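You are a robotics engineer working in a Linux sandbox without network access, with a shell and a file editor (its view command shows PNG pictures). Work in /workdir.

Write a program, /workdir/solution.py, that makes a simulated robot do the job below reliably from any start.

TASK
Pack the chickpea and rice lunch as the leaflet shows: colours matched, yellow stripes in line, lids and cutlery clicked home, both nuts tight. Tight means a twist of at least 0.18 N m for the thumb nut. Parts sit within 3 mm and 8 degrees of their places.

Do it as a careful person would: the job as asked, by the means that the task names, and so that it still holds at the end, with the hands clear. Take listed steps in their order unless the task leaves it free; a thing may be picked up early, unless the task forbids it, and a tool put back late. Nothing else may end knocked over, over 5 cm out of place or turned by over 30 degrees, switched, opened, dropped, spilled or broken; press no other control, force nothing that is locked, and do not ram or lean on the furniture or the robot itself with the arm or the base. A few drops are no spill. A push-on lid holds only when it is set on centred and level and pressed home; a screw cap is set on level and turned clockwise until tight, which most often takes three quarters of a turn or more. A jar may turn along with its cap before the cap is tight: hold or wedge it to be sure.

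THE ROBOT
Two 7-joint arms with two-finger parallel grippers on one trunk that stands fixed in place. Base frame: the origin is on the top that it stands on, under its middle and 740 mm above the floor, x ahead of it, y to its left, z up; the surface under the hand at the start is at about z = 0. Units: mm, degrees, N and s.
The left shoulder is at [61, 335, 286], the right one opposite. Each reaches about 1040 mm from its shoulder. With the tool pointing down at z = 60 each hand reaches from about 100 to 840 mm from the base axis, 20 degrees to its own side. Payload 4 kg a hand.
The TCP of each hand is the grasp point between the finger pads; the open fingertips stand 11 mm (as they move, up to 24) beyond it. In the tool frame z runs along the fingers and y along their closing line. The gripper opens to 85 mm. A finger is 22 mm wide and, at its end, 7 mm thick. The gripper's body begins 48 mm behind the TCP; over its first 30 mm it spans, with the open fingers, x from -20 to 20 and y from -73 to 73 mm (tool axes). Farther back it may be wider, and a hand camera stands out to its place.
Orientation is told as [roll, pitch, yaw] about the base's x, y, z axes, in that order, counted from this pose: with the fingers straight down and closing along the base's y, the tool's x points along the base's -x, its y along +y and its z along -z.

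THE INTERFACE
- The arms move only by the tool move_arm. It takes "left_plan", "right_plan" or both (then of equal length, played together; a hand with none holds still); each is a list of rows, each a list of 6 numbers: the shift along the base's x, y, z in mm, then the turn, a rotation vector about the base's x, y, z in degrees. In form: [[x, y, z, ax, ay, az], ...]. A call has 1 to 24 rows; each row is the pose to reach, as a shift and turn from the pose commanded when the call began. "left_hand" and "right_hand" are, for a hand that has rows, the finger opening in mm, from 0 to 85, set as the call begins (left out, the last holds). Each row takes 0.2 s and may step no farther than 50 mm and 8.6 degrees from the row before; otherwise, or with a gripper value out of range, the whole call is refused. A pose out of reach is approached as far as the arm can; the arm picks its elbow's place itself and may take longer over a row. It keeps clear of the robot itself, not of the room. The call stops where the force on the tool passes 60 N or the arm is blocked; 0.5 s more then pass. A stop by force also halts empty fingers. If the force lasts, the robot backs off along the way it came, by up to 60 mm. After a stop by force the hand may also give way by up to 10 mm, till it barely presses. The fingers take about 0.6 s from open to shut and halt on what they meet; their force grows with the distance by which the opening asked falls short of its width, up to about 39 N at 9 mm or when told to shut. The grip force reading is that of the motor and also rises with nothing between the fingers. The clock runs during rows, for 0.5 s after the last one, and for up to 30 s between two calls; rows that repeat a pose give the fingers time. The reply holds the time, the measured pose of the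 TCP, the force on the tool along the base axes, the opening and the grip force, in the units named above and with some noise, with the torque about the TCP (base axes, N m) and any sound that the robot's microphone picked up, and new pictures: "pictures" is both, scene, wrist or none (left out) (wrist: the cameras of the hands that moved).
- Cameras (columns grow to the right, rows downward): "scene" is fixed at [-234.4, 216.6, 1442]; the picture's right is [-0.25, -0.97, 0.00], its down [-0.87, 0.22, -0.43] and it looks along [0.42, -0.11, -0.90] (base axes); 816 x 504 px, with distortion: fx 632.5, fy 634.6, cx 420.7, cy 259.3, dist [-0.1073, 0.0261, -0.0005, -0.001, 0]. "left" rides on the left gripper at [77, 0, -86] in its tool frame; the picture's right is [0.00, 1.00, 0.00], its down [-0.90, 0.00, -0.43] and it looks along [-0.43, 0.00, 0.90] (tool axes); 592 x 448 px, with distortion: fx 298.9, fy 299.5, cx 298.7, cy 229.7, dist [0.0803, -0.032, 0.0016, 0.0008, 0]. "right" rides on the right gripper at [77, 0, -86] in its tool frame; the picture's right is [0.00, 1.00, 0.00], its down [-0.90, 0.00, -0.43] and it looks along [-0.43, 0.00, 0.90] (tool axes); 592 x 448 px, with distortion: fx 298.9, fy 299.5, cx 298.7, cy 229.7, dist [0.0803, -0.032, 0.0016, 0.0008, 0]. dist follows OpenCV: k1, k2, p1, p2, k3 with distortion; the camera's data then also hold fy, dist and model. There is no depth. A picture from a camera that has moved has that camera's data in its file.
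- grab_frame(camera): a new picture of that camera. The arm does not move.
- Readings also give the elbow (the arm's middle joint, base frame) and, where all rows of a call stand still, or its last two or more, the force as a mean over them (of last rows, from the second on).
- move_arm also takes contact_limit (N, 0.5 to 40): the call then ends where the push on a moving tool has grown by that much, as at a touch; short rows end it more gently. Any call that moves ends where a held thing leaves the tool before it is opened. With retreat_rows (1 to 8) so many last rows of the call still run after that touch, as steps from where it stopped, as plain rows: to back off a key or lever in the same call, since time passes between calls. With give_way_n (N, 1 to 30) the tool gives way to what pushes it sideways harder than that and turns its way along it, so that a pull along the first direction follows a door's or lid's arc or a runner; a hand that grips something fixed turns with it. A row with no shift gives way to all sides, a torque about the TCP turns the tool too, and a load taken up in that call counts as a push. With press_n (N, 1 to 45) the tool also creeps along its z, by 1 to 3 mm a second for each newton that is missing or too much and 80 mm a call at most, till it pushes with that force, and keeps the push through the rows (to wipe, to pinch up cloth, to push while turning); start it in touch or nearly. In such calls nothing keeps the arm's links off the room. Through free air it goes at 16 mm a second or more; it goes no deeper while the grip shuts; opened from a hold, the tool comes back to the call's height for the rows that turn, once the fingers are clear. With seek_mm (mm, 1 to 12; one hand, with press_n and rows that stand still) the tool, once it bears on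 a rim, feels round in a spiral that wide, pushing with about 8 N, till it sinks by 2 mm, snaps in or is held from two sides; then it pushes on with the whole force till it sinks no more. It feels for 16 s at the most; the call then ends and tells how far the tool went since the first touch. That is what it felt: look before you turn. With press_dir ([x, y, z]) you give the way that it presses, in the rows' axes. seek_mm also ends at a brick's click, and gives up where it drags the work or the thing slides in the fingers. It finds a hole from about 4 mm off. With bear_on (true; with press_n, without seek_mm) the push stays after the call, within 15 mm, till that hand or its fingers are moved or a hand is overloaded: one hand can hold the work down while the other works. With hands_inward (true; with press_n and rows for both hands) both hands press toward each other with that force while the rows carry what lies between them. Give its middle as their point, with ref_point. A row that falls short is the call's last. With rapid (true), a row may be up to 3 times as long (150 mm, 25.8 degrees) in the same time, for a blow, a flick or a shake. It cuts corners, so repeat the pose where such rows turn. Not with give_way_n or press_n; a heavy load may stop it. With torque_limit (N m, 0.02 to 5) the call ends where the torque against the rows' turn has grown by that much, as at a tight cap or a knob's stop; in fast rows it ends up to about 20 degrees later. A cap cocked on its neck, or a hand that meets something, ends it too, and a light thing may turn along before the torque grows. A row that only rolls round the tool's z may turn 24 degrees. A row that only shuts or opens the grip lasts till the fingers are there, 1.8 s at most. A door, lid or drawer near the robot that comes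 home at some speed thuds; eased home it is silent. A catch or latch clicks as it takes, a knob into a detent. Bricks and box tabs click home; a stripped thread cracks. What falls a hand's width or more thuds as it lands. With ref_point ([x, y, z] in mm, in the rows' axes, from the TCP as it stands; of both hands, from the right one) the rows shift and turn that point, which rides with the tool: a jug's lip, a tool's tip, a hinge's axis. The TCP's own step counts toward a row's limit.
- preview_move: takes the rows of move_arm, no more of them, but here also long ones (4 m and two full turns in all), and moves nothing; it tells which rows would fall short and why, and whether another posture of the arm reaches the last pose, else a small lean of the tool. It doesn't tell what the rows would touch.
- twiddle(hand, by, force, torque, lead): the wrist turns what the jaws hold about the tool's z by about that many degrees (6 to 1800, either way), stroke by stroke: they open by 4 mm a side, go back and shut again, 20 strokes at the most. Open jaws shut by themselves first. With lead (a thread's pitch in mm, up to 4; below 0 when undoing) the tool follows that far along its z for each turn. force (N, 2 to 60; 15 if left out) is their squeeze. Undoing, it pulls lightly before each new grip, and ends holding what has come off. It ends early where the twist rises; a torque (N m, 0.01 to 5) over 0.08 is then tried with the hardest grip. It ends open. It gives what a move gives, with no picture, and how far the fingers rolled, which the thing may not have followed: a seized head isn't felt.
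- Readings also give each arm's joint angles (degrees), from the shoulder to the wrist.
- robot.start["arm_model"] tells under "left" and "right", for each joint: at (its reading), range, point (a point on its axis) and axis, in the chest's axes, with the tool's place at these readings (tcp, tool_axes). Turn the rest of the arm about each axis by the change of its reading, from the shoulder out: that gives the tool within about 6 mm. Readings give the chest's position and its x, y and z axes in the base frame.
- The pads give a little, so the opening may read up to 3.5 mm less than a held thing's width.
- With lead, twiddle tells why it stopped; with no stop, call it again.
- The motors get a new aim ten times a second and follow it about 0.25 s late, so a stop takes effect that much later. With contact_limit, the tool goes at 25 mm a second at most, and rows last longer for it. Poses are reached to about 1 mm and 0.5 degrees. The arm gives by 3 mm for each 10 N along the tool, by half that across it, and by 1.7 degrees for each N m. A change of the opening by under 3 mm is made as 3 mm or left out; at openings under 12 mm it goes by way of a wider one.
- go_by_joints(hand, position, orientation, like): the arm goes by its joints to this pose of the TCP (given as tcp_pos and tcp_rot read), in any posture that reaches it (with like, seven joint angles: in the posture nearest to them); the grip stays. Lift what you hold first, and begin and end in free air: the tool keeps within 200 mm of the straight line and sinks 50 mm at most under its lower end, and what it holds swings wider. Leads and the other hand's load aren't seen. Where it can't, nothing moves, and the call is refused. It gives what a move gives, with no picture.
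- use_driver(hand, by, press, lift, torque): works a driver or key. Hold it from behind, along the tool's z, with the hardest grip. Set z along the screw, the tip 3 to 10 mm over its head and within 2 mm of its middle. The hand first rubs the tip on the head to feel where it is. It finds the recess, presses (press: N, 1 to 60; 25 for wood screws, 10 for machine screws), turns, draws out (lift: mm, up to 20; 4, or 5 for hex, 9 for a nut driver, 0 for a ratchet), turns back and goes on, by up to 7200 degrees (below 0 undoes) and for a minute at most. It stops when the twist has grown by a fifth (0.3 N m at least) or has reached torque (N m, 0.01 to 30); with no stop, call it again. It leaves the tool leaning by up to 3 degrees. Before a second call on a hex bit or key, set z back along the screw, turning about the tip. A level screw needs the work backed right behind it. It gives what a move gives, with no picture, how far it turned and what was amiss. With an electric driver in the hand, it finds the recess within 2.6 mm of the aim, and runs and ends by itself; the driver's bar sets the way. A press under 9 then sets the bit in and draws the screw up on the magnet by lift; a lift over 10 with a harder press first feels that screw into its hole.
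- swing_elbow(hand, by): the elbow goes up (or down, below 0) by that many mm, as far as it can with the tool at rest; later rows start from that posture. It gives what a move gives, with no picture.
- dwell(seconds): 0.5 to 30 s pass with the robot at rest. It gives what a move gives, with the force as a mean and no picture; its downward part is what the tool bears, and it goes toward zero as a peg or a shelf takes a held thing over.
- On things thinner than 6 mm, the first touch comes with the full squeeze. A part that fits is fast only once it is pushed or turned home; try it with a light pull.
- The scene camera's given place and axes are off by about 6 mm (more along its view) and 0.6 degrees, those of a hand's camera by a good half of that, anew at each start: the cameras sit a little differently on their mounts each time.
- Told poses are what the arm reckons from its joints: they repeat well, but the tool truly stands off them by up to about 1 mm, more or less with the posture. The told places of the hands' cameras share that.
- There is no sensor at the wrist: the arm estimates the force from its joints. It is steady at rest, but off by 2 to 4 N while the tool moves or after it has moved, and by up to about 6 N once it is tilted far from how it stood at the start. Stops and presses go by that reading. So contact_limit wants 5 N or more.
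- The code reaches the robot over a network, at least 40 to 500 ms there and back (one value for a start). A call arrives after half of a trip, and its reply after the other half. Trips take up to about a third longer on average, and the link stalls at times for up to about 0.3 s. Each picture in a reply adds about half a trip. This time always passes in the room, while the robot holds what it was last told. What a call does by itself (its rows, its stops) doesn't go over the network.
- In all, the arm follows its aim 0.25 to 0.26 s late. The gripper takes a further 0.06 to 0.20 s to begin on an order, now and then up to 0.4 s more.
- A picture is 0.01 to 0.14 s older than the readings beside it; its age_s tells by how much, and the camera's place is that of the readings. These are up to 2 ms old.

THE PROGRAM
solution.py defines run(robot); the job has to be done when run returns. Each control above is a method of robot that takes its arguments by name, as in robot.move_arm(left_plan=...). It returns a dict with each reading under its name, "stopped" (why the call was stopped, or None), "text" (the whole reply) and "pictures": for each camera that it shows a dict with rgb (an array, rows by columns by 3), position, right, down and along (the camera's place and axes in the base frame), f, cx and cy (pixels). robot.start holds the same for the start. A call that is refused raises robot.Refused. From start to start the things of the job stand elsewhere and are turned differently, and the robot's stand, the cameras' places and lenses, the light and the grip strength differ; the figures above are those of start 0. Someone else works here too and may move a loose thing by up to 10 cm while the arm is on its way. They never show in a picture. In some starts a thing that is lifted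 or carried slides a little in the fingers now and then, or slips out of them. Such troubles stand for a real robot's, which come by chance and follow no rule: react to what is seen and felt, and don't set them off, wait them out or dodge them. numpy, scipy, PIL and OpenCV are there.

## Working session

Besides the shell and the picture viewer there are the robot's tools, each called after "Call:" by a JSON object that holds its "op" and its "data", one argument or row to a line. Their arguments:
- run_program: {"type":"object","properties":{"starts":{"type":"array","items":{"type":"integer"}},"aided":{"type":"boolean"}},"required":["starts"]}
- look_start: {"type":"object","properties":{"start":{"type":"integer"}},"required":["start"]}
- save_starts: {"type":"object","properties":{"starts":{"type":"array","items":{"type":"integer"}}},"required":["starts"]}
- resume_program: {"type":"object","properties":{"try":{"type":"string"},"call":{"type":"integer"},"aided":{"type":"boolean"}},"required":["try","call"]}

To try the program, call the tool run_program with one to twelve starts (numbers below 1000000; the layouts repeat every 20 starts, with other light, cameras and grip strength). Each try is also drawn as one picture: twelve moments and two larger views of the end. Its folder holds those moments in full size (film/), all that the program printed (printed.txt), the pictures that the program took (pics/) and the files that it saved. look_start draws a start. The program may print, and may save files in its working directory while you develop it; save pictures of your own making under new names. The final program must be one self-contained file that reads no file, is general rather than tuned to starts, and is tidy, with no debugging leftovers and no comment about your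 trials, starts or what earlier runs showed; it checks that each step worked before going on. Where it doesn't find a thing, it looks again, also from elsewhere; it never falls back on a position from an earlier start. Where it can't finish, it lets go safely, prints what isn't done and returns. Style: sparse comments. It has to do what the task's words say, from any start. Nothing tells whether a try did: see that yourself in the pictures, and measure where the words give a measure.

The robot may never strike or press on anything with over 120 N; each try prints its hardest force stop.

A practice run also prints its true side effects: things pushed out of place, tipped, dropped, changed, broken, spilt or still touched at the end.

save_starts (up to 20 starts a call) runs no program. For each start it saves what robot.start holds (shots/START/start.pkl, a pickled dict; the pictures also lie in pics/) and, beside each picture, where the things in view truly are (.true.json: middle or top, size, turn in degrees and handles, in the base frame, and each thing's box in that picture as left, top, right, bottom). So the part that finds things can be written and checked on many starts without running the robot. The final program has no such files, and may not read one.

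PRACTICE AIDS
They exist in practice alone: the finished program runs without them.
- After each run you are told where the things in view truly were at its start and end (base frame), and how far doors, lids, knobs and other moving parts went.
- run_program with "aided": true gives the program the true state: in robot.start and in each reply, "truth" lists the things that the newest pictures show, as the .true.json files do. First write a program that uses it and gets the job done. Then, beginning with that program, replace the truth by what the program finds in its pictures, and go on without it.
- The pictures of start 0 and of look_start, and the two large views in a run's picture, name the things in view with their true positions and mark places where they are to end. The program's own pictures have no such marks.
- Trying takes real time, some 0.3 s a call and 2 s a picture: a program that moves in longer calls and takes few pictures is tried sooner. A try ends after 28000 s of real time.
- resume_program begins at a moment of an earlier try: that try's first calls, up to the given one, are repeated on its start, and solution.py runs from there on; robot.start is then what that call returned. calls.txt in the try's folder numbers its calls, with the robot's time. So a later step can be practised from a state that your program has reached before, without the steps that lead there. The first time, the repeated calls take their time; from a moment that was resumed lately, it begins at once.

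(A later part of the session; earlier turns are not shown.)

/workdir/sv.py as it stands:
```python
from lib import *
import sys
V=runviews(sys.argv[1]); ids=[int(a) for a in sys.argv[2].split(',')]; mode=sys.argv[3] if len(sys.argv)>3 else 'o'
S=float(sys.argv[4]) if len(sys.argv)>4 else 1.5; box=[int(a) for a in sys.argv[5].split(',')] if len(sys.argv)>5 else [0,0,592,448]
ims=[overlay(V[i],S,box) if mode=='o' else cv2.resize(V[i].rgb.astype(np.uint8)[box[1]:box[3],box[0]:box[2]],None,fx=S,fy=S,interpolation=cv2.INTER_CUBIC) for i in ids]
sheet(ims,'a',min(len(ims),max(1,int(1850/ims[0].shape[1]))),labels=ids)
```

```bash
cd /workdir && cat src/vis.py; grep -B3 -A16 'TROUBLE the orange pot slipped' runs/034_start119/log.txt | cut -c1-160
```

```text
# ---------------------------------------------------------------- pictures

CAMERA = shift(76.8, 0, -86.3) @ np.array([[0, -0.9026, -0.4305, 0], [1, 0, 0, 0], [0, -0.4305, 0.9026, 0], [0, 0, 0, 1]])
HUES = {'red': (-38, 22, 0.30), 'orange': (28, 69, 0.33), 'yellow': (71, 112, 0.36), 'green': (122, 172, 0.33),
        'teal': (176, 218, 0.30), 'blue': (222, 268, 0.40)}


def ramp(value, start, end):
    return np.clip((value - start) / (end - start), 0, 1)


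def tones(rgb):
    """Red over green, green over blue and brightness, as logarithms."""
    log = np.log(np.asarray(rgb, np.float32) + 6)
    return np.stack([log[..., 0] - log[..., 1], log[..., 1] - log[..., 2], log.mean(-1)], -1)


def likeness(tone, colour):
    """How much tones, taken relative to the mat's, look like the colour."""
    a, b, light = tone[..., 0], tone[..., 1], tone[..., 2]
    if colour in HUES:
        start, end, strength = HUES[colour]
        off = np.abs(wrap(np.degrees(np.arctan2(b, a)) - (start + end) / 2))
        return ramp(off - (end - start) / 2, 5, -5) * ramp(np.hypot(a, b), strength - 0.1, strength + 0.1)
    if colour == 'steel':
        return ramp(a, -0.25, -0.12) * ramp(light, -0.7, -0.4)
    if colour == 'cream':
        return ramp(light, 0.25, 0.45) * ramp(a, 0.15, 0.05)
    if colour == 'mat':
        return ramp(np.hypot(a, b), 0.11, 0.06) * ramp(np.abs(light + 0.2), 0.6, 0.45)
    if colour == 'wood':
        return ramp(a, 0.06, 0.12) * ramp(np.hypot(a - 0.15, b - 0.05), 0.25, 0.18)
    if colour == 'paper':
        return ramp(np.hypot(a + 0.05, b + 0.1), 0.25, 0.18) * ramp(light, 0.15, 0.3)
    grey = ramp(np.hypot(a + 0.1, b + 0.16), 0.34, 0.2)
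    if colour == 'white':
        return grey * ramp(light - 2.5 * np.clip(b, -0.15, 0.1), 0.15, 0.55)
    return grey * ramp(light + 1.5 * np.clip(b, -0.2, 0), -0.4, -0.7)


class View:
    """A picture of a hand's camera. The mount is the hand's own array, so calibration reaches earlier views."""

    def __init__(self, picture, tcp, gap, mount, mat):
        self.rgb = np.asarray(picture['rgb'], np.float32)
        self.focal = np.array([picture['f'], picture.get('fy', picture['f'])])
        self.centre = np.array([picture['cx'], picture['cy']])
        self.dist = np.asarray(picture.get('dist', np.zeros(5)), float)
        axes = np.stack([picture['right'], picture['down'], picture['along']], 1)
        self.tool = shift(*tcp)
        self.tool[:3, :3] = Rotation.from_matrix(axes @ CAMERA[:3, :3].T).as_matrix()
        self.gap, self.mount = int(round(gap)), mount
        self.mat = self.mat_tone(mat)
        self.masks, self.load = {}, []

    def mat_tone(self, usual):
        tone = tones(cv2.resize(self.rgb[:int(0.58 * len(self.rgb))], None, fx=0.2, fy=0.2,
                                interpolation=cv2.INTER_AREA)).reshape(-1, 3)
        found = np.array(usual, float)
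        for width in (0.05, 0.04, 0.04):
            near = np.hypot(*(tone[:, :2] - found[:2]).T) < width
            if near.mean() < 0.08:
                return np.array(usual, float)
            found = np.r_[np.median(tone[near, :2], 0), np.percentile(tone[near, 2], 60)]
        return found

    @property
    def pose(self):
        return self.tool @ CAMERA @ twist(self.mount[:3], self.mount[3:])

    def pixels(self, q):
        """Pixels of points given in the camera's frame."""
        depth = np.maximum(q[..., 2], 1.0)
        x, y = np.clip(q[..., 0] / depth, -1.5, 1.5), np.clip(q[..., 1] / depth, -1.5, 1.5)
        k1, k2, p1, p2, k3 = self.dist
        r = x * x + y * y
        gain = 1 + r * (k1 + r * (k2 + r * k3))
        return np.stack([x * gain + 2 * p1 * x * y + p2 * (r + 2 * x * x),
                         y * gain + 2 * p2 * x * y + p1 * (r + 2 * y * y)], -1) * self.focal + self.centre

    def project(self, points):
        return self.pixels(apply(inv(self.pose), points))

    def within(self, uv, border=3):
        size = np.array(self.rgb.shape[1::-1])
        return ((uv > border) & (uv < size - 1 - border)).all(-1)

    def sample(self, uv, image=None):
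        uv = np.asarray(uv, np.float32)
        flat = uv.reshape(-1, uv.shape[-2], 2)
        image = self.rgb if image is None else image
        out = cv2.remap(image, flat[..., 0], flat[..., 1], cv2.INTER_LINEAR, borderMode=cv2.BORDER_REPLICATE)
        return out.reshape(uv.shape[:-1] + image.shape[2:])

    def mask(self, colour):
        """An image of how much each pixel looks like the colour, or is clear of the hand."""
        if colour not in self.masks:
            if colour == 'clear':
                image = np.ones(self.rgb.shape[:2], np.float32)
                for solid in fingers(self.gap):
                    hull = cv2.convexHull(np.round(self.project(apply(self.tool, solid.skin()))).astype(np.int32))
                    cv2.fillConvexPoly(image, hull, 0)
                image = cv2.erode(image, np.ones((17, 17)))
            elif colour == 'grain':
                tone = tones(self.rgb) - self.mat
                down, across = np.gradient(cv2.GaussianBlur(tone[..., 2], (0, 0), 1))
                a, b, c = (cv2.GaussianBlur(k, (0, 0), 2.5) for k in (down * down, down * across, across * across))
                speckle = np.sqrt(np.maximum((a + c) / 2 - np.hypot((a - c) / 2, b), 0))
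                off = np.linalg.norm((cv2.blur(tone, (5, 5)) - (0.04, 0.07, -0.05)) * (1, 1, 0.4), axis=-1)
                image = ramp(speckle - np.median(speckle), 0.006, 0.016) * ramp(off, 0.2, 0.12)
            else:
                image = likeness(tones(cv2.GaussianBlur(self.rgb, (0, 0), 0.7)) - self.mat, colour)
            self.masks[colour] = np.uint8(255 * image + 0.5)
        return self.masks[colour] / np.float32(255)

    def clear(self, uv):
        return self.within(uv) * self.sample(uv, self.mask('clear'))

    def hidden(self, points, obstacles, grow=1.0):
        """Which points the hand, its load or the obstacles, pairs of a solid and its pose, hide."""
        eye = self.pose[:3, 3]
        rays = points - eye
        length = np.linalg.norm(rays, axis=1)
        out = np.zeros(len(points), bool)
        for solid, pose, margin in ([(s, self.tool, grow) for s in fingers(self.gap)]
                                    + [(s, p, 0.3) for s, p in [*obstacles, *self.load] if not s.hole]):
            to = apply(pose, solid.middle) - eye
            along = np.clip(rays @ to / length, 0, length)
            near = ~out & (to @ to - 2 * along * (rays @ to) / length + along ** 2 < (solid.radius + margin + 1) ** 2)
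            if near.any():
                out[near] = solid.hides(pose, points[near], eye, margin)
        return out


def balance(views):
    """Sets one camera's views to the mat's tone, the commonest in the middle of the table, and returns it."""
    middle = np.array([(x, y, MAT) for x in range(280, 560, 15) for y in range(-100, 500, 15)], float)
    spots = [(view, view.project(middle)[None]) for view in views]
    tone = np.vstack([tones(view.sample(uv, cv2.blur(view.rgb, (5, 5))))[view.clear(uv) > 0.5] for view, uv in spots])
    near = np.linalg.norm(tone[:, None, :2] - tone[:, :2], axis=-1) < 0.03
    usual = np.median(tone[near[near.sum(1).argmax()]], 0)
    for view in views:
        view.mat = view.mat_tone(usual)
    return np.median([view.mat for view in views], 0)


class Sighting:
    """The edges of a part that one view should show, and the edges that its picture does show near them."""

    def __init__(self, view, part, pose, obstacles=(), grow=1.0):
        self.view = view
        eye = apply(inv(pose), view.pose[:3, 3])
        found = []
        for solid in part.solids:
            if solid.colour:
                points, tangents, outward, kinds = solid.edges(eye)
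                world = apply(pose, points)
                keep = view.within(view.project(world))
                if keep.any():
                    others = [(s, pose) for s in part.solids if s is not solid and not (solid.hole and s.at is solid.at)]
                    keep[keep] = ~view.hidden(world[keep], others + list(obstacles), grow)
                found.append([f[keep] for f in (points, tangents, outward, kinds, np.full(len(keep), solid.colour, 'U6'))])
        self.points, self.tangents, self.outward, self.kinds, self.colours = (np.concatenate(f) for f in zip(*found))
        self.expected = len(self.points)
        self.foods = [c for c in part.looks if c not in (part.colour, 'grain')]

    def search(self, placed, reach):
        """Lists the likely edges across each model edge; placed takes the part into the camera's frame."""
        view = self.view
        self.start = view.pixels(apply(placed, self.points))
        along = view.pixels(apply(placed, self.points + 0.1 * self.tangents)) - self.start
        along /= np.linalg.norm(along, axis=1, keepdims=True) + 1e-12
        out = view.pixels(apply(placed, self.points + 0.1 * self.outward)) - self.start
        self.normals = np.c_[along[:, 1], -along[:, 0]]
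        self.normals *= np.where((self.normals * out).sum(1) < 0, -1, 1)[:, None]
        steps = np.arange(-reach - 2, reach + 2.1, 0.5)
        line = self.start[:, None] + steps[None, :, None] * self.normals[:, None]
        colour = sum(view.sample(line + k * along[:, None]) for k in (-1.2, 0, 1.2)) / 3
        tone = tones(colour) - view.mat
        food = np.max([np.zeros(tone.shape[:2])] + [likeness(tone, name) for name in self.foods], 0)
        like = food.copy()
        for name in set(self.colours):
            rows = self.colours == name
            like[rows] = np.maximum(like[rows], likeness(tone[rows], name))
        linear = (colour / 255) ** GAMMA
        slope = (linear[:, 5:-3] - linear[:, 3:-5]) + 0.5 * (linear[:, 6:-2] - linear[:, 2:-6])
        scale = np.maximum(linear[:, 6:-2], linear[:, 2:-6]).mean(-1) + 0.02
        rate = np.linalg.norm(slope, axis=-1)
        inside = np.maximum(like[:, :-8], like[:, 2:-6])
        outside = like[:, 8:]
        darker = ramp(-slope.sum(-1) / (rate + 1e-9), 0, 1)
        kinds = self.kinds[:, None]
        lip = np.maximum(inside * np.maximum(darker, 1 - outside), food[:, 8:] * (1 - food[:, :-8]))
        match = np.where(kinds == LIP, lip, inside * np.where(kinds == CREASE, darker, 1 - 0.6 * outside))
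        contrast = rate / scale
        merit = contrast ** 2 / (contrast ** 2 + 0.2 ** 2) * (0.08 + 0.92 * match)
        peak = (rate[:, 1:-1] >= rate[:, :-2]) & (rate[:, 1:-1] > rate[:, 2:])
        merit = merit[:, 1:-1] * peak * (0.4 + 0.6 * rate[:, 1:-1] / (rate.max(1, keepdims=True) + 1e-9))
        best = np.argsort(-merit, 1)[:, :4]
        a, b, c = (np.take_along_axis(rate, best + k, 1) for k in range(3))
        self.offsets = steps[5:-5][best] + 0.5 * np.clip(0.5 * (a - c) / np.minimum(a - 2 * b + c, -1e-9), -0.5, 0.5)
        self.merits = np.take_along_axis(merit, best, 1)

    def travel(self, placed):
        return ((self.view.pixels(apply(placed, self.points)) - self.start) * self.normals).sum(1)

    def pull(self, travel, blur):
        """For each edge point, how far the picture's edge lies from it and how much that counts."""
        miss = self.offsets - travel[:, None]
        weight = self.merits * np.exp(-0.5 * (miss / blur) ** 2)
        total = weight.sum(1)
        return (weight * miss).sum(1) / (total + 1e-9), total / (total + 0.25) * np.where(self.kinds == FOOT, 0.5, 1)

    def support(self, placed):
        miss = self.offsets - self.travel(placed)[:, None]
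        return (np.minimum(self.merits / 0.5, 1) * np.exp(-0.5 * miss ** 2)).max(1)


GAMMA = 1.5


def align(look, place, spread, stages):
    """Fits parameters, whose prior is 0 +- spread, so that model edges meet the pictures' edges.

    look(x) gives the sightings, place(x) for each of them the part's pose in the camera's frame.
    Returns the parameters, the mean support of the edge points and their number."""
    x, spread = np.zeros(len(spread)), np.asarray(spread, float)
    for blur in stages:
        sightings = look(x)
        used = [k for k, s in enumerate(sightings) if s.expected]
        if not used:
            return x, 0.0, 0
        placed = place(x)
        for k in used:
            sightings[k].search(placed[k], np.ceil(2.2 * blur + 1))

        def travels(at):
            poses = place(at)
            return [sightings[k].travel(poses[k]) for k in used]

        origin, base = x.copy(), travels(x)
        slopes = np.stack([np.concatenate(travels(x + 0.01 * e)) - np.concatenate(base) for e in np.eye(len(x))], 1) / 0.01
        cuts = np.cumsum([len(b) for b in base])[:-1]
        for _ in range(8):
            now = np.split(np.concatenate(base) + slopes @ (x - origin), cuts)
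            miss, weight = (np.concatenate(v) for v in zip(*(sightings[k].pull(t, blur) for k, t in zip(used, now))))
            weight = weight / max(blur, 1.2) ** 2
            stiffness = slopes.T * weight @ slopes + np.diag(spread ** -2)
            x = x + np.linalg.solve(stiffness, slopes.T @ (weight * miss) - x / spread ** 2)
    placed = place(x)
    support = np.concatenate([sightings[k].support(placed[k]) for k in used])
    return x, support.mean(), len(support)
  view 95 call 332 left [343.4 -286.6 41.6 y-1.8 t0.3] (0.11 -0.15 0.66) [62, 66, -11, 44, 11, 71, 112]
held (-0.39 0.03 0.67)
  call 335 move_arm stopped in row 11 (left hand): the held thing left the tool; the commanded pose is now the measured one ['heard: thud']
TROUBLE the orange pot slipped out of the fingers
  view 96 call 337 left [481.8 -91.8 269.9 y64.4 t0.3] (0.16 0.01 -0.05) [45, 42, 1, 52, 0, 86, 71]
  view 97 call 340 left [481.5 -91.2 270.1 y-155.4 t0.1] (0.01 0.31 0.05) [57, 44, 31, 52, -21, 89, -58]
located orange pot [287.4 -111.5 8.2 y-2.8 t12.3]
===== orange pot 0.31 left [0.0 0.0 34.9 y90.0 t0.0] 0.00 True
  view 98 call 343 left [282.2 -64.8 149.6 y88.1 t12.1] (-0.16 -0.21 -0.09) [71, 25, 6, 108, 10, 39, 19]
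  view 99 call 345 left [280.5 -120.4 102.2 y89.0 t11.8] (0.19 0.04 -0.25) [73, 35, 6, 101, 10, 38, 15]
measure orange pot [285.9 -107.1 2.7 y0.3 t10.2] 0.35 [287.4 -112.6 6.0 y1.0 t0.0] 0.28 True
TROUBLE the orange pot is not where it was
  view 100 call 347 left [287.3 -112.9 269.8 y47.0 t0.1] (-0.04 -0.13 -0.10) [56, 28, -10, 77, 5, 75, 66]
  view 101 call 350 left [287.0 -112.6 269.8 y-173.2 t0.1] (-0.19 0.02 -0.10) [76, 28, 22, 78, -11, 76, -61]
  view 102 call 353 left [359.8 520.2 330.3 y60.0 t0.0] (-0.10 0.10 0.15) [-53, 8, -24, 95, 3, 78, 149]
  view 103 call 355 left [570.3 389.8 330.2 y60.0 t0.1] (0.15 -0.10 0.10) [-21, 31, -27, 64, 13, 88, 117]
  view 104 call 357 left [330.3 289.3 329.7 y60.0 t0.0] (0.15 -0.35 -0.15) [-25, -4, -30, 106, -2, 78, 116]
  view 105 call 359 left [330.0 60.5 330.3 y60.0 t0.1] (0.00 0.25 0.15) [7, 15, -49, 90, 12, 80, 63]
  view 106 call 361 left [569.8 140.5 329.6 y60.0 t0.1] (-0.10 0.25 -0.20) [3, 38, -40, 56, 23, 93, 85]
  view 107 call 367 right [330.1 -320.1 329.9 y-60.1 t0.3] (0.05 -0.05 -0.05) [-20, -5, -20, 106, -1, 78, 120]
```

```bash
cd /workdir && python3 sv.py 034_start119 96,97,98,99,100,101 r 1.0; cp v/a.png v/b.png; python3 sv.py 034_start125 142,143 r 1.0; grep -h -E 'slipped|FAULT' runs/0[2-3]*/log.txt | awk '{print $3,$4}' | sed 's/ slipped//' | awk '{print $NF}' | sort | uniq -c
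```

```text
     16  
     20 cap
      2 cover
      7 fork
      4 lid
     10 nut
      8 pot
     14 shallow
      8 tight
     20 tub
```

View /workdir/v/b.png

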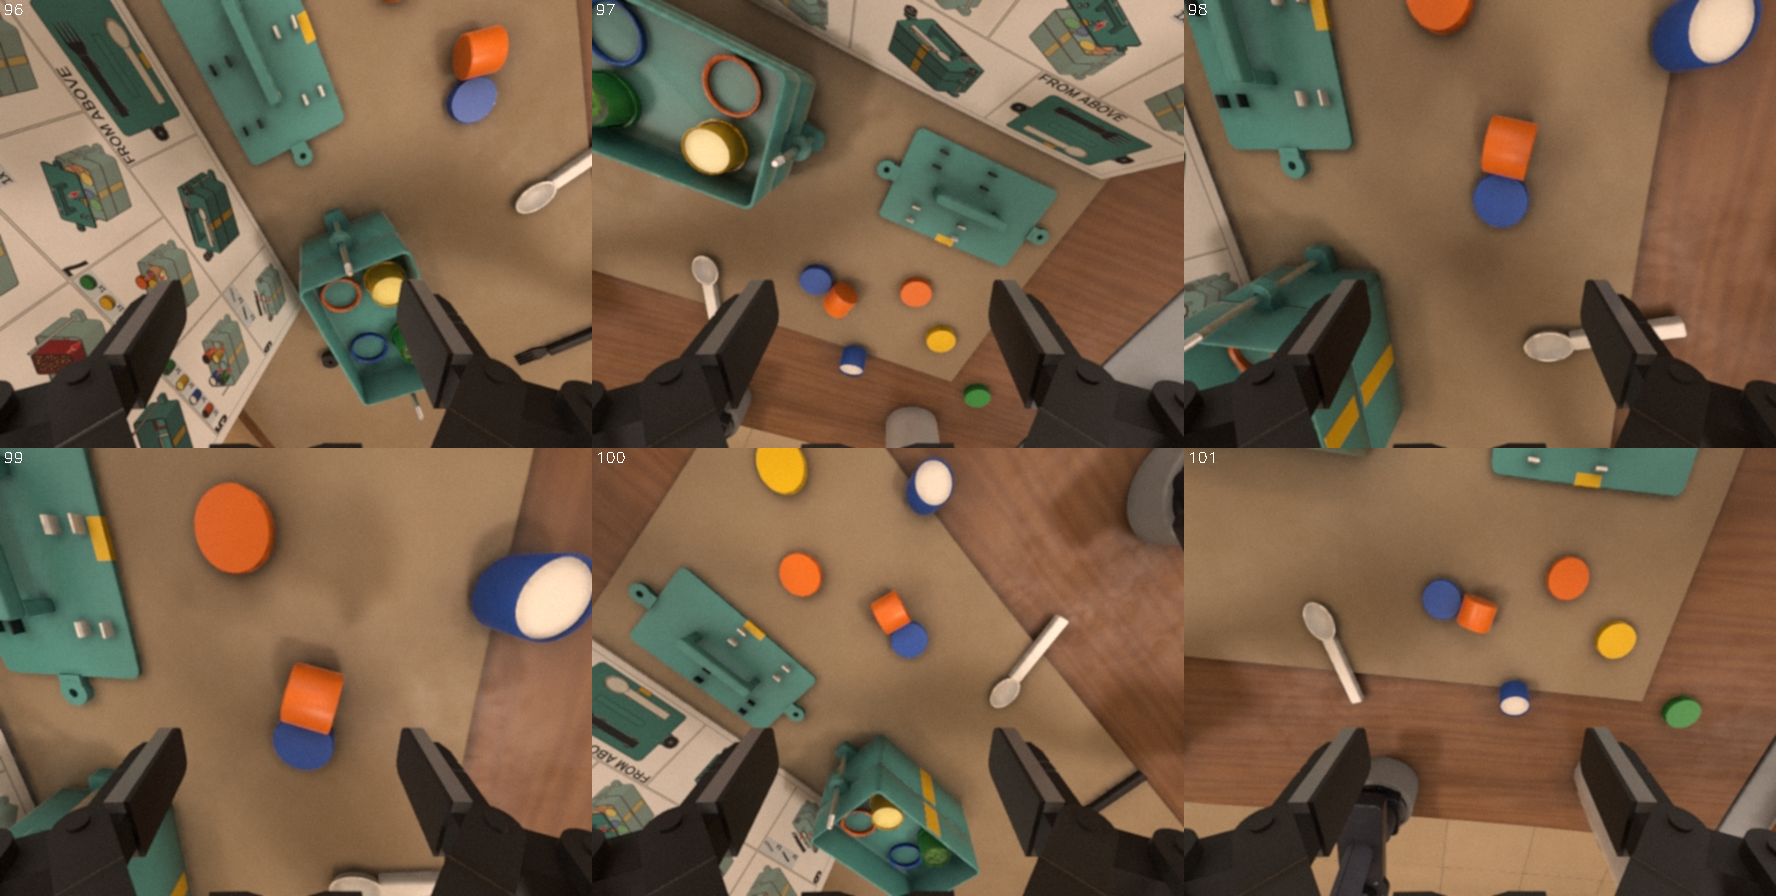

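View /workdir/v/a.png

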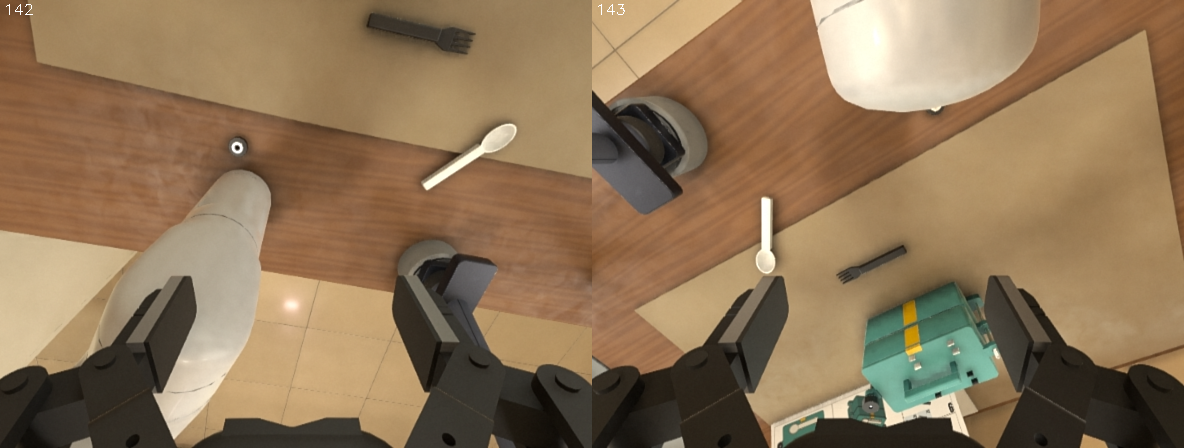

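```bash
cd /workdir; ls; wc -l src/*.py; cat src/find.py
```

```text
base.py
build.py
cs.py
ed.py
ex1.py
hs.py
hs2.py
lg.sh
lib.py
mkresume.py
mont.py
mount0.pkl
mount0b.pkl
pics
runs
sfm.py
shape.py
shape2.py
shots
sm.sh
solution.py
src
start0
sv.py
synth.py
t1.py
t10.py
t11.py
t12.py
t13.py
t14.py
t15.py
t16.py
t17.py
t18.py
t19.py
t2.py
t20.py
t21.py
t22.py
t23.py
t24.py
t25.py
t26.py
t27.py
t28.py
t29.py
t3.py
t30.py
t31.py
t32.py
t33.py
t34.py
t35.py
t36.py
t37.py
t38.py
t4.py
t5.py
t6.py
t7.py
t8.py
t9.py
th.py
tl.py
tm.py
v
   239 src/arm.py
   167 src/find.py
   203 src/geo.py
    11 src/head.py
   453 src/job.py
   200 src/look.py
    89 src/parts.py
   128 src/plan.py
   252 src/vis.py
    14 src/x_fault.py
    35 src/x_lean.py
    55 src/x_log.py
    59 src/x_mech.py
    22 src/x_nut.py
    26 src/x_reach.py
    16 src/x_resume.py
    63 src/x_scramble.py
    13 src/x_survey.py
  2045 total
# ---------------------------------------------------------------- finding things

CELL = 2.0
TABLE = (20.0, 720.0, -560.0, 820.0)
FLAT = (8, 8, 0.05, 0.03, 0.03, 8)
FREE = (8, 8, 4, 8, 8, 8)


class Chart:
    """A top-down map, drawn from several views."""

    def __init__(self, views, bounds=TABLE):
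        self.views, self.corner = views, np.array(bounds[::2])
        self.x, self.y = np.meshgrid(np.arange(*bounds[:2], CELL), np.arange(*bounds[2:], CELL), indexing='ij')
        self.layers = {}

    def layer(self, z):
        """For each view, the cells' pixels at this height and how much they count."""
        if z not in self.layers:
            self.layers = dict(list(self.layers.items())[-1:])
            points = np.stack([self.x, self.y, np.full_like(self.x, z)], -1)
            self.layers[z] = []
            for view in self.views:
                uv = view.project(points).astype(np.float32)
                sight = view.pose[:3, 3] - points
                steep = sight[..., 2] / np.linalg.norm(sight, axis=-1)
                self.layers[z].append((uv, (view.clear(uv) * steep ** 4).astype(np.float16)))
        return self.layers[z]

    def map(self, colours, levels):
        """Where the views show one of the colours at all these heights."""
        total, weights = np.zeros(self.x.shape, np.float32), np.full(self.x.shape, 1e-3, np.float32)
        for view, *layers in zip(self.views, *(self.layer(z) for z in levels)):
            image = np.minimum(sum(view.mask(c) for c in colours), 1)
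            weight = np.min([np.float32(weight) for _, weight in layers], 0)
            total += weight * np.min([view.sample(uv, image) for uv, _ in layers], 0)
            weights += weight
        return total / weights

    def cells(self, points):
        index = np.round((np.asarray(points)[..., :2] - self.corner) / CELL).astype(int)
        return tuple(np.moveaxis(np.clip(index, 0, np.array(self.x.shape) - 1), -1, 0))

    def footprint(self, part, pose, grow=0.0):
        image = np.zeros(self.x.shape, np.uint8)
        hull = cv2.convexHull(np.stack(self.cells(apply(pose, part.skin))[::-1], 1).astype(np.int32))
        cv2.fillConvexPoly(image, hull, 1)
        if grow:
            cv2.polylines(image, [hull], True, 1, int(2 * grow / CELL))
        return image > 0

    def candidates(self, part, taken, level=MAT, count=4):
        """Poses on this level where the map looks most like the part."""
        levels = [level + part.height - 4] + [level + 3] * (part.height > 20 and part.looks != ('grain',))
        image = self.map(part.looks, levels) * ~taken
        half = int(part.radius / CELL) + 7
        yaws = np.arange(0, 180 if part.colour == 'teal' else max(part.period, 1), 600 / max(part.radius, 60))
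        scores = []
        for yaw in yaws:
            shape = np.zeros((2 * half + 1, 2 * half + 1), np.uint8)
            for solid in part.solids:
                corners = apply(turn(z=yaw) @ solid.at, np.c_[solid.outline, np.zeros(len(solid.outline))])
                cv2.fillConvexPoly(shape, np.round(16 * (corners[:, 1::-1] / CELL + half)).astype(np.int32), 1, shift=4)
            band = cv2.dilate(shape, cv2.getStructuringElement(cv2.MORPH_ELLIPSE, (9, 9))) - shape
            scores.append(cv2.filter2D(image, -1, shape / shape.sum() - band / band.sum(), borderType=cv2.BORDER_CONSTANT))
        scores = np.array(scores)
        best, found = scores.max(0), []
        while len(found) < count and best.max() > 0.15:
            cell = np.unravel_index(best.argmax(), best.shape)
            pose = shift(self.x[cell], self.y[cell], level) @ turn(z=yaws[scores[:, cell[0], cell[1]].argmax()])
            found.append((best[cell], pose))
            best[np.hypot(self.x - pose[0, 3], self.y - pose[1, 3]) < max(0.8 * part.radius, 25)] = 0
        return found


def fit(part, views, guess, spread, stages, obstacles=()):
    """The part's pose that suits the views best, and how well the pictures bear it out."""
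    middle = shift(z=part.height / 2)
    cameras = [inv(v.pose) for v in views]

    def pose(x):
        return guess @ middle @ twist(x[:3], x[3:]) @ inv(middle)

    x, support, count = align(lambda x: [Sighting(v, part, pose(x), obstacles) for v in views],
                              lambda x: [c @ pose(x) for c in cameras], spread, stages)
    return pose(x), support * ramp(count, 0, 15)


def shown(view, part, pose, obstacles):
    """The share of the part that the view can show."""
    points = apply(pose, part.skin[::max(1, len(part.skin) // 24)])
    return np.mean(view.within(view.project(points)) & ~view.hidden(points, obstacles, 3))


def best_views(views, part, pose, obstacles, count=3):
    """The views of one hand that show most of the part."""
    merits = [shown(view, part, pose, obstacles) ** 2 / distance(view.pose, pose) for view in views]
    order = np.argsort(merits)[::-1]
    first = views[order[0]]
    return [views[k] for k in order if views[k].mount is first.mount and merits[k] >= 0.5 * merits[order[0]]][:count]


def marks(part, views, pose):
    """How well the coloured marks on a tier or the cover agree with the pose."""
    total = 0.0
    for solid in part.solids:
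        if solid.colour not in (None, 'teal'):
            top = np.c_[solid.points - 1.3 * solid.normals, np.full(len(solid.points), solid.high)]
            points = apply(pose @ solid.at, top)
            total += sum(v.sample(v.project(points)[None], v.mask(solid.colour)).mean() for v in views)
    return total


def search(chart, wanted, known, taken, levels=(MAT,)):
    """Gives poses to those wanted parts that the chart's views show on these levels; the surest go first."""
    obstacles = [(s, p.pose) for p in known for s in p.solids[:1]]
    taken = taken.copy()
    for part in known:
        taken |= chart.footprint(part, part.pose) & (MAT in levels)
    offers = []
    for part in wanted:
        for score, guess in (offer for level in levels for offer in chart.candidates(part, taken, level)):
            views = best_views(chart.views, part, guess, obstacles)
            if part.colour == 'teal':
                pose = fit(part, views, guess, FLAT, (6, 3), obstacles)[0]
                pose = max((pose, pose @ turn(z=180)), key=lambda p: marks(part, views, p))
                pose, support = fit(part, views, pose, FLAT, (3, 1.5), obstacles)
                support += 0.2
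            else:
                pose, support = fit(part, views, guess, FREE, (4, 2, 1), obstacles)
            top = apply(pose, [(0, 0, part.height)])
            buried = any(solid.clearance(at, top)[0] < -4 for solid, at in obstacles)
            if support > 0.45 and support + score > 0.85 and not buried:
                offers.append((support + 0.3 * score, part, pose))
    for _, part, pose in sorted(offers, key=lambda offer: -offer[0]):
        shape = chart.footprint(part, pose)
        if part.pose is None and taken[shape].mean() < 0.3:
            part.pose = pose
            taken |= shape


class Ground:
    """The mat, the bare table and the leaflet, as the first survey shows them."""

    def __init__(self, chart):
        self.chart = Chart([])
        self.bare = cv2.medianBlur(chart.map(('wood',), (MAT,)), 5) > 0.6
        self.leaflet, self.behind = [], np.zeros(chart.x.shape, bool)
        paper = cv2.morphologyEx(np.uint8(chart.map(('paper',), (MAT,)) > 0.4), cv2.MORPH_CLOSE, np.ones((5, 5)))
        count, labels, stats, _ = cv2.connectedComponentsWithStats(paper)
        widest = 1 + stats[1:, cv2.CC_STAT_WIDTH].argmax() if count > 1 else 0
        if widest and stats[widest, cv2.CC_STAT_WIDTH] * CELL > 250:
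            sheet = labels == widest
            foot = np.percentile(np.where(sheet, chart.x, np.inf).min(0)[sheet.any(0)], 30)
            edge = chart.y[sheet & (np.abs(chart.x - foot - 6) < 7)]
            left, right = edge.max(), min(edge.min(), edge.max() - 420)
            profile = [(foot, 0), (foot + 200, 0), (foot + 200, 290), (foot + 90, 290)]
            self.leaflet = [(Solid(profile, -left, -right, at=turn(x=90)), np.eye(4))]
            self.behind = (chart.x > foot) & (chart.y < left + 0.5 * (chart.x - foot))
        patches = cv2.morphologyEx(np.uint8(chart.map(('mat',), (MAT,)) > 0.4), cv2.MORPH_OPEN, np.ones((9, 9)))
        _, labels, stats, _ = cv2.connectedComponentsWithStats(patches)
        for k in np.argsort(stats[1:, cv2.CC_STAT_AREA])[-1:]:
            patches = cv2.fillConvexPoly(0 * patches, cv2.convexHull(cv2.findNonZero(np.uint8(labels == k + 1))), 1)
        self.mat = (patches > 0) & ~self.bare & ~self.behind

    def level(self, points):
        return np.where(self.bare[self.chart.cells(points)], 0, MAT)
```

```bash
cd /workdir; cat src/look.py
```

```text
# ---------------------------------------------------------------- getting about and looking

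SURVEY = {'left': [(330, 580), (540, 450), (300, 350), (300, 120), (540, 200)],
          'right': [(300, -260), (540, -180), (520, 50), (300, -40)]}
SEATED = (0.8, 0.8, 0.01, 0.01, 0.01, 0.7)


class Looker(Scene):
    """Keeps the scene true to the pictures. One hand works at a time; the other is parked."""

    def __init__(self, robot):
        super().__init__()
        self.robot = robot
        self.hands = [Hand(robot, 'left'), Hand(robot, 'right')]
        self.busy = None
        self.surveys, self.searches, self.vain_searches = 0, [], 0

    def travel(self, hand, goal, opening=None, look=False):
        """Goes to the goal over everything that stands in the way."""
        if self.busy not in (None, hand):
            self.travel(self.busy, self.busy.park)
        self.busy = hand
        if abs(hand.read('joint angles')[4]) > 120 and not hand.load:
            hand.unwind()
        if abs(hand.wound() - 180) > 172:
            hand.roll(hand.wound() - np.clip(hand.wound(), 40, 320))
        hand.raise_elbow()
        wary = distance(hand.aim, goal) > (90 if hand.load else 150)
        path = hand.way(goal, lambda pose: self.passes(hand, pose, wary))
        if opening and len(path) > 2 and self.room(hand.aim, opening) < 3:
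            hand.follow(path[:2])
            path = path[1:]
        return hand.follow(path, opening, look)

    def viewpoint(self, hand, pose, up, back=0.0):
        """The nearest pose above the given one that is within reach and clear of things."""
        polar = hand.polar(raised(pose, up) @ shift(x=-back))
        polar[3] = np.clip(polar[3], 20, 340)
        changes = sorted(((out, rise) for out in (0, -30, 30, -60, 60, -90) for rise in range(0, 200, 12)),
                         key=lambda c: 2 * abs(c[0]) + c[1])
        for out, rise in changes:
            pose = hand.from_polar(polar + (out, 0, rise, 0, 0, 0, 0))
            if hand.berth(pose) > APART + 16 and self.passes(hand, pose):
                return pose
        raise Trouble('there is no room to look from')

    def look_round(self, hand, pose, stations):
        """Views of a spot from several rolls of the hand and heights."""
        bearing = hand.polar(levelled(pose) @ DOWN)[1]
        return [self.travel(hand, self.viewpoint(hand, tool(*pose[:2, 3], 0, bearing + roll), height), 85, look=True)
                for roll, height in stations]

    def nearest(self, pose):
        """The hand that looks at the spot most easily."""
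        return min(self.hands,
                   key=lambda h: abs(np.hypot(*(pose[:2, 3] - h.shoulder[:2])) - 440) + 120 * (h is not self.busy))

    def survey(self):
        """Views of the whole table, each time from other places."""
        dx, dy, swing = ((0, 0, 0), (-45, 60, 30), (30, -60, -30))[self.surveys % 3]
        self.surveys += 1
        stations = [(hand, hand.polar(tool(x + dx, y + dy, 330, (90 + swing) * hand.sign)))
                    for hand in self.hands for x, y in SURVEY[hand.side]]
        return [self.travel(hand, hand.from_polar(polar), 85, look=True) for hand, polar in stations]

    def take_stock(self):
        for hand in self.hands[::-1]:
            hand.unwind()
            hand.follow(hand.route(hand.park, lambda pose: self.passes(hand, pose)), 85)
        views = self.survey()
        for hand in self.hands:
            hand.mat = balance([view for view in views if view.mount is hand.mount])
        self.ground = Ground(Chart(views))
        self.fixtures += self.ground.leaflet
        while any(p.pose is None for p in self.parts) and self.surveys < 3:
            views += self.survey()
            self.gather(Chart(views))
        for hand, part in ((self.hands[1], self.cover), (self.hands[0], self.deep)):
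            if not any(self.calibrate(hand, part) for _ in range(3)):
                raise Trouble(f'the {hand.side} camera gave no clear views of the {part.name}')
        self.review(views, [p for p in self.standing() if p not in (self.deep, self.cover)])
        self.gather(Chart(views))

    def gather(self, chart):
        """Searches for the missing parts on the table, the big ones first."""
        for group in (self.parts[:3], self.parts[3:], self.parts):
            search(chart, [p for p in group if p.pose is None], self.standing(), self.ground.behind)

    def review(self, views, parts):
        """Measures those of the parts that the views show, and forgets those that are gone."""
        for part in parts:
            obstacles = self.obstacles(part, part.pose)
            best = best_views(views, part, part.pose, obstacles)
            if shown(best[0], part, part.pose, obstacles) > 0.7:
                pose, support = fit(part, best, part.pose, FLAT if part.colour == 'teal' else FREE, (3, 1.5), obstacles)
                part.pose = pose
                if support < 0.3:
                    note('gone', part.name, pose, support)
                    part.lose(pose)

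    def calibrate(self, hand, part):
        """Finds how the camera truly sits on the hand, from views of a part all round."""
        if part.pose is None:
            self.locate(part)
        views = self.look_round(hand, part.pose, ((320, 196), (230, 136), (140, 196), (50, 136)))
        guess, obstacles = levelled(part.pose, MAT), self.obstacles(part, part.pose)

        def pose(x):
            hand.mount[:] = x[6:]
            return guess @ twist(x[:3], x[3:6])

        x, support, _ = align(lambda x: [Sighting(v, part, pose(x), obstacles) for v in views],
                              lambda x: [inv(inv(pose(x)) @ v.pose) for v in views],
                              (8, 8, 0.01, 0.02, 0.02, 3, 4, 4, 4, 0.5, 0.5, 0.5), (8, 5, 3, 1.5, 1, 1))
        part.pose = pose(x)
        note('mount', hand.side, x, support, part.pose)
        if support < 0.5:
            hand.mount[:] = 0
            part.lose(guess)
        return support >= 0.5

    def locate(self, part):
        """Looks for a part round the place where it was last, then in and on the box, then all over the table."""
        views = []
        self.searches.append(part)
        if part.last is not None and self.searches.count(part) % 3:
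            views = self.look_round(self.nearest(part.last), part.last, ((110, 270), (250, 270)))
            self.pick_out(part, views)
        if part.pose is None:
            self.pick_out(part, views + self.survey())
        note('located', part.name, part.pose)
        self.vain_searches = (self.vain_searches + 1) * (part.pose is None)
        if part.pose is None:
            raise Trouble(f'the {part.name} is nowhere to be seen')

    def pick_out(self, part, views):
        chart = Chart(views)
        self.review(views, [p for p in self.loose() if p.pose is not None])
        self.gather(chart)
        if part.pose is None and self.deep.pose is not None:
            tier = max((p for p in self.packed if p.colour == 'teal'), key=lambda p: p.pose[2, 3])
            levels = {round(p.pose[2, 3] + (FLOOR if p.kind in ('deep', 'shallow') else p.height))
                      for p in self.packed if p.pose[2, 3] >= tier.pose[2, 3]}
            levels |= {round(self.seats(part)[0].pose[2, 3])}
            search(chart, [part], self.packed, ~chart.footprint(self.deep, self.deep.pose, 25), levels)

    def measure(self, part, views, obstacles):
        """The pose of a loose part. Away from the mat's edge it takes good evidence to think it leaning."""
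        def best(guesses, spread):
            return max((fit(part, views, guess, spread, (6, 3, 1.5, 1), obstacles) for guess in guesses), key=lambda f: f[1])

        on_mat = self.ground.mat[self.ground.chart.footprint(part, part.pose, 8)].all()
        flat = best([levelled(part.pose, z) @ turn(z=yaw) for z in ((MAT,) if on_mat else (MAT, 0))
                     for yaw in ((0, 180) if part.kind in CUTLERY else (0,))], FLAT)
        rolled = [levelled(flat[0], MAT / 2) @ turn(x=roll) for roll in (-30, 30) if part.kind in CUTLERY and not on_mat]
        free = best([part.pose, flat[0], *rolled], FREE)
        note('measure', part.name, *free, *flat, on_mat)
        return flat if flat[1] > free[1] - (0.15 if on_mat else 0.02) else free

    def move_box(self, pose):
        change = pose @ inv(self.deep.pose)
        for part in self.packed:
            part.pose = change @ part.pose

    def measure_box(self, views):
        """Fits everything that is packed so far as one body; tells whether it is still there."""
        near = [(p.solids[0], p.pose) for p in self.loose() if p.pose is not None and distance(p.pose, self.deep.pose) < 250]
        pose, support = fit(Assembly(self.packed), views, levelled(self.deep.pose, MAT), (3, 3, 0.01, 0.01, 0.01, 2),
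                            (4, 2, 1), near)
        note('box', pose, inv(self.deep.pose) @ pose, support)
        if support > 0.3:
            self.move_box(pose)
        return support > 0.3

    def measure_seat(self, views, seat):
        """Fits just the shape that guides the load into its seat."""
        others = [(s, p.pose) for p in self.packed if p is not seat.guide for s in p.solids if s.colour != 'steel']
        pose, support = fit(seat.guide, views, seat.host.pose, SEATED, (2, 1, 1), others)
        note('guide', seat.guide.name, inv(seat.host.pose) @ pose, support)
        if support > 0.4:
            seat.host.pose = pose

    def find_box(self):
        """Looks for the box after it has been moved, from other sides if need be."""
        hand, box, views = self.nearest(self.deep.pose), Assembly(self.packed), []
        stack = copy.copy(self.deep)
        stack.height = sum(part.height for part in self.packed if part.colour == 'teal')
        stack.looks = {'black'}.union(*((part.colour, *part.looks) for part in self.packed))
        for rolls in ((110, 250), (180, 40, 320)):
            views += self.look_round(hand, self.deep.pose, [(roll, 330) for roll in rolls])
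            guesses = [guess @ turn(z=180 * (guess[:3, 0] @ self.deep.pose[:3, 0] < 0))
                       for _, guess in Chart(views).candidates(stack, np.zeros_like(self.ground.behind))]
            pose, support = max((fit(box, views, guess, FLAT, (10, 6, 3, 1.5)) for guess in [self.deep.pose] + guesses),
                                key=lambda result: result[1])
            note('find box', pose, support)
            if support > 0.4:
                self.move_box(levelled(pose, MAT))
                self.box_moved = False
                return
        raise Trouble('the box is nowhere to be seen')
```

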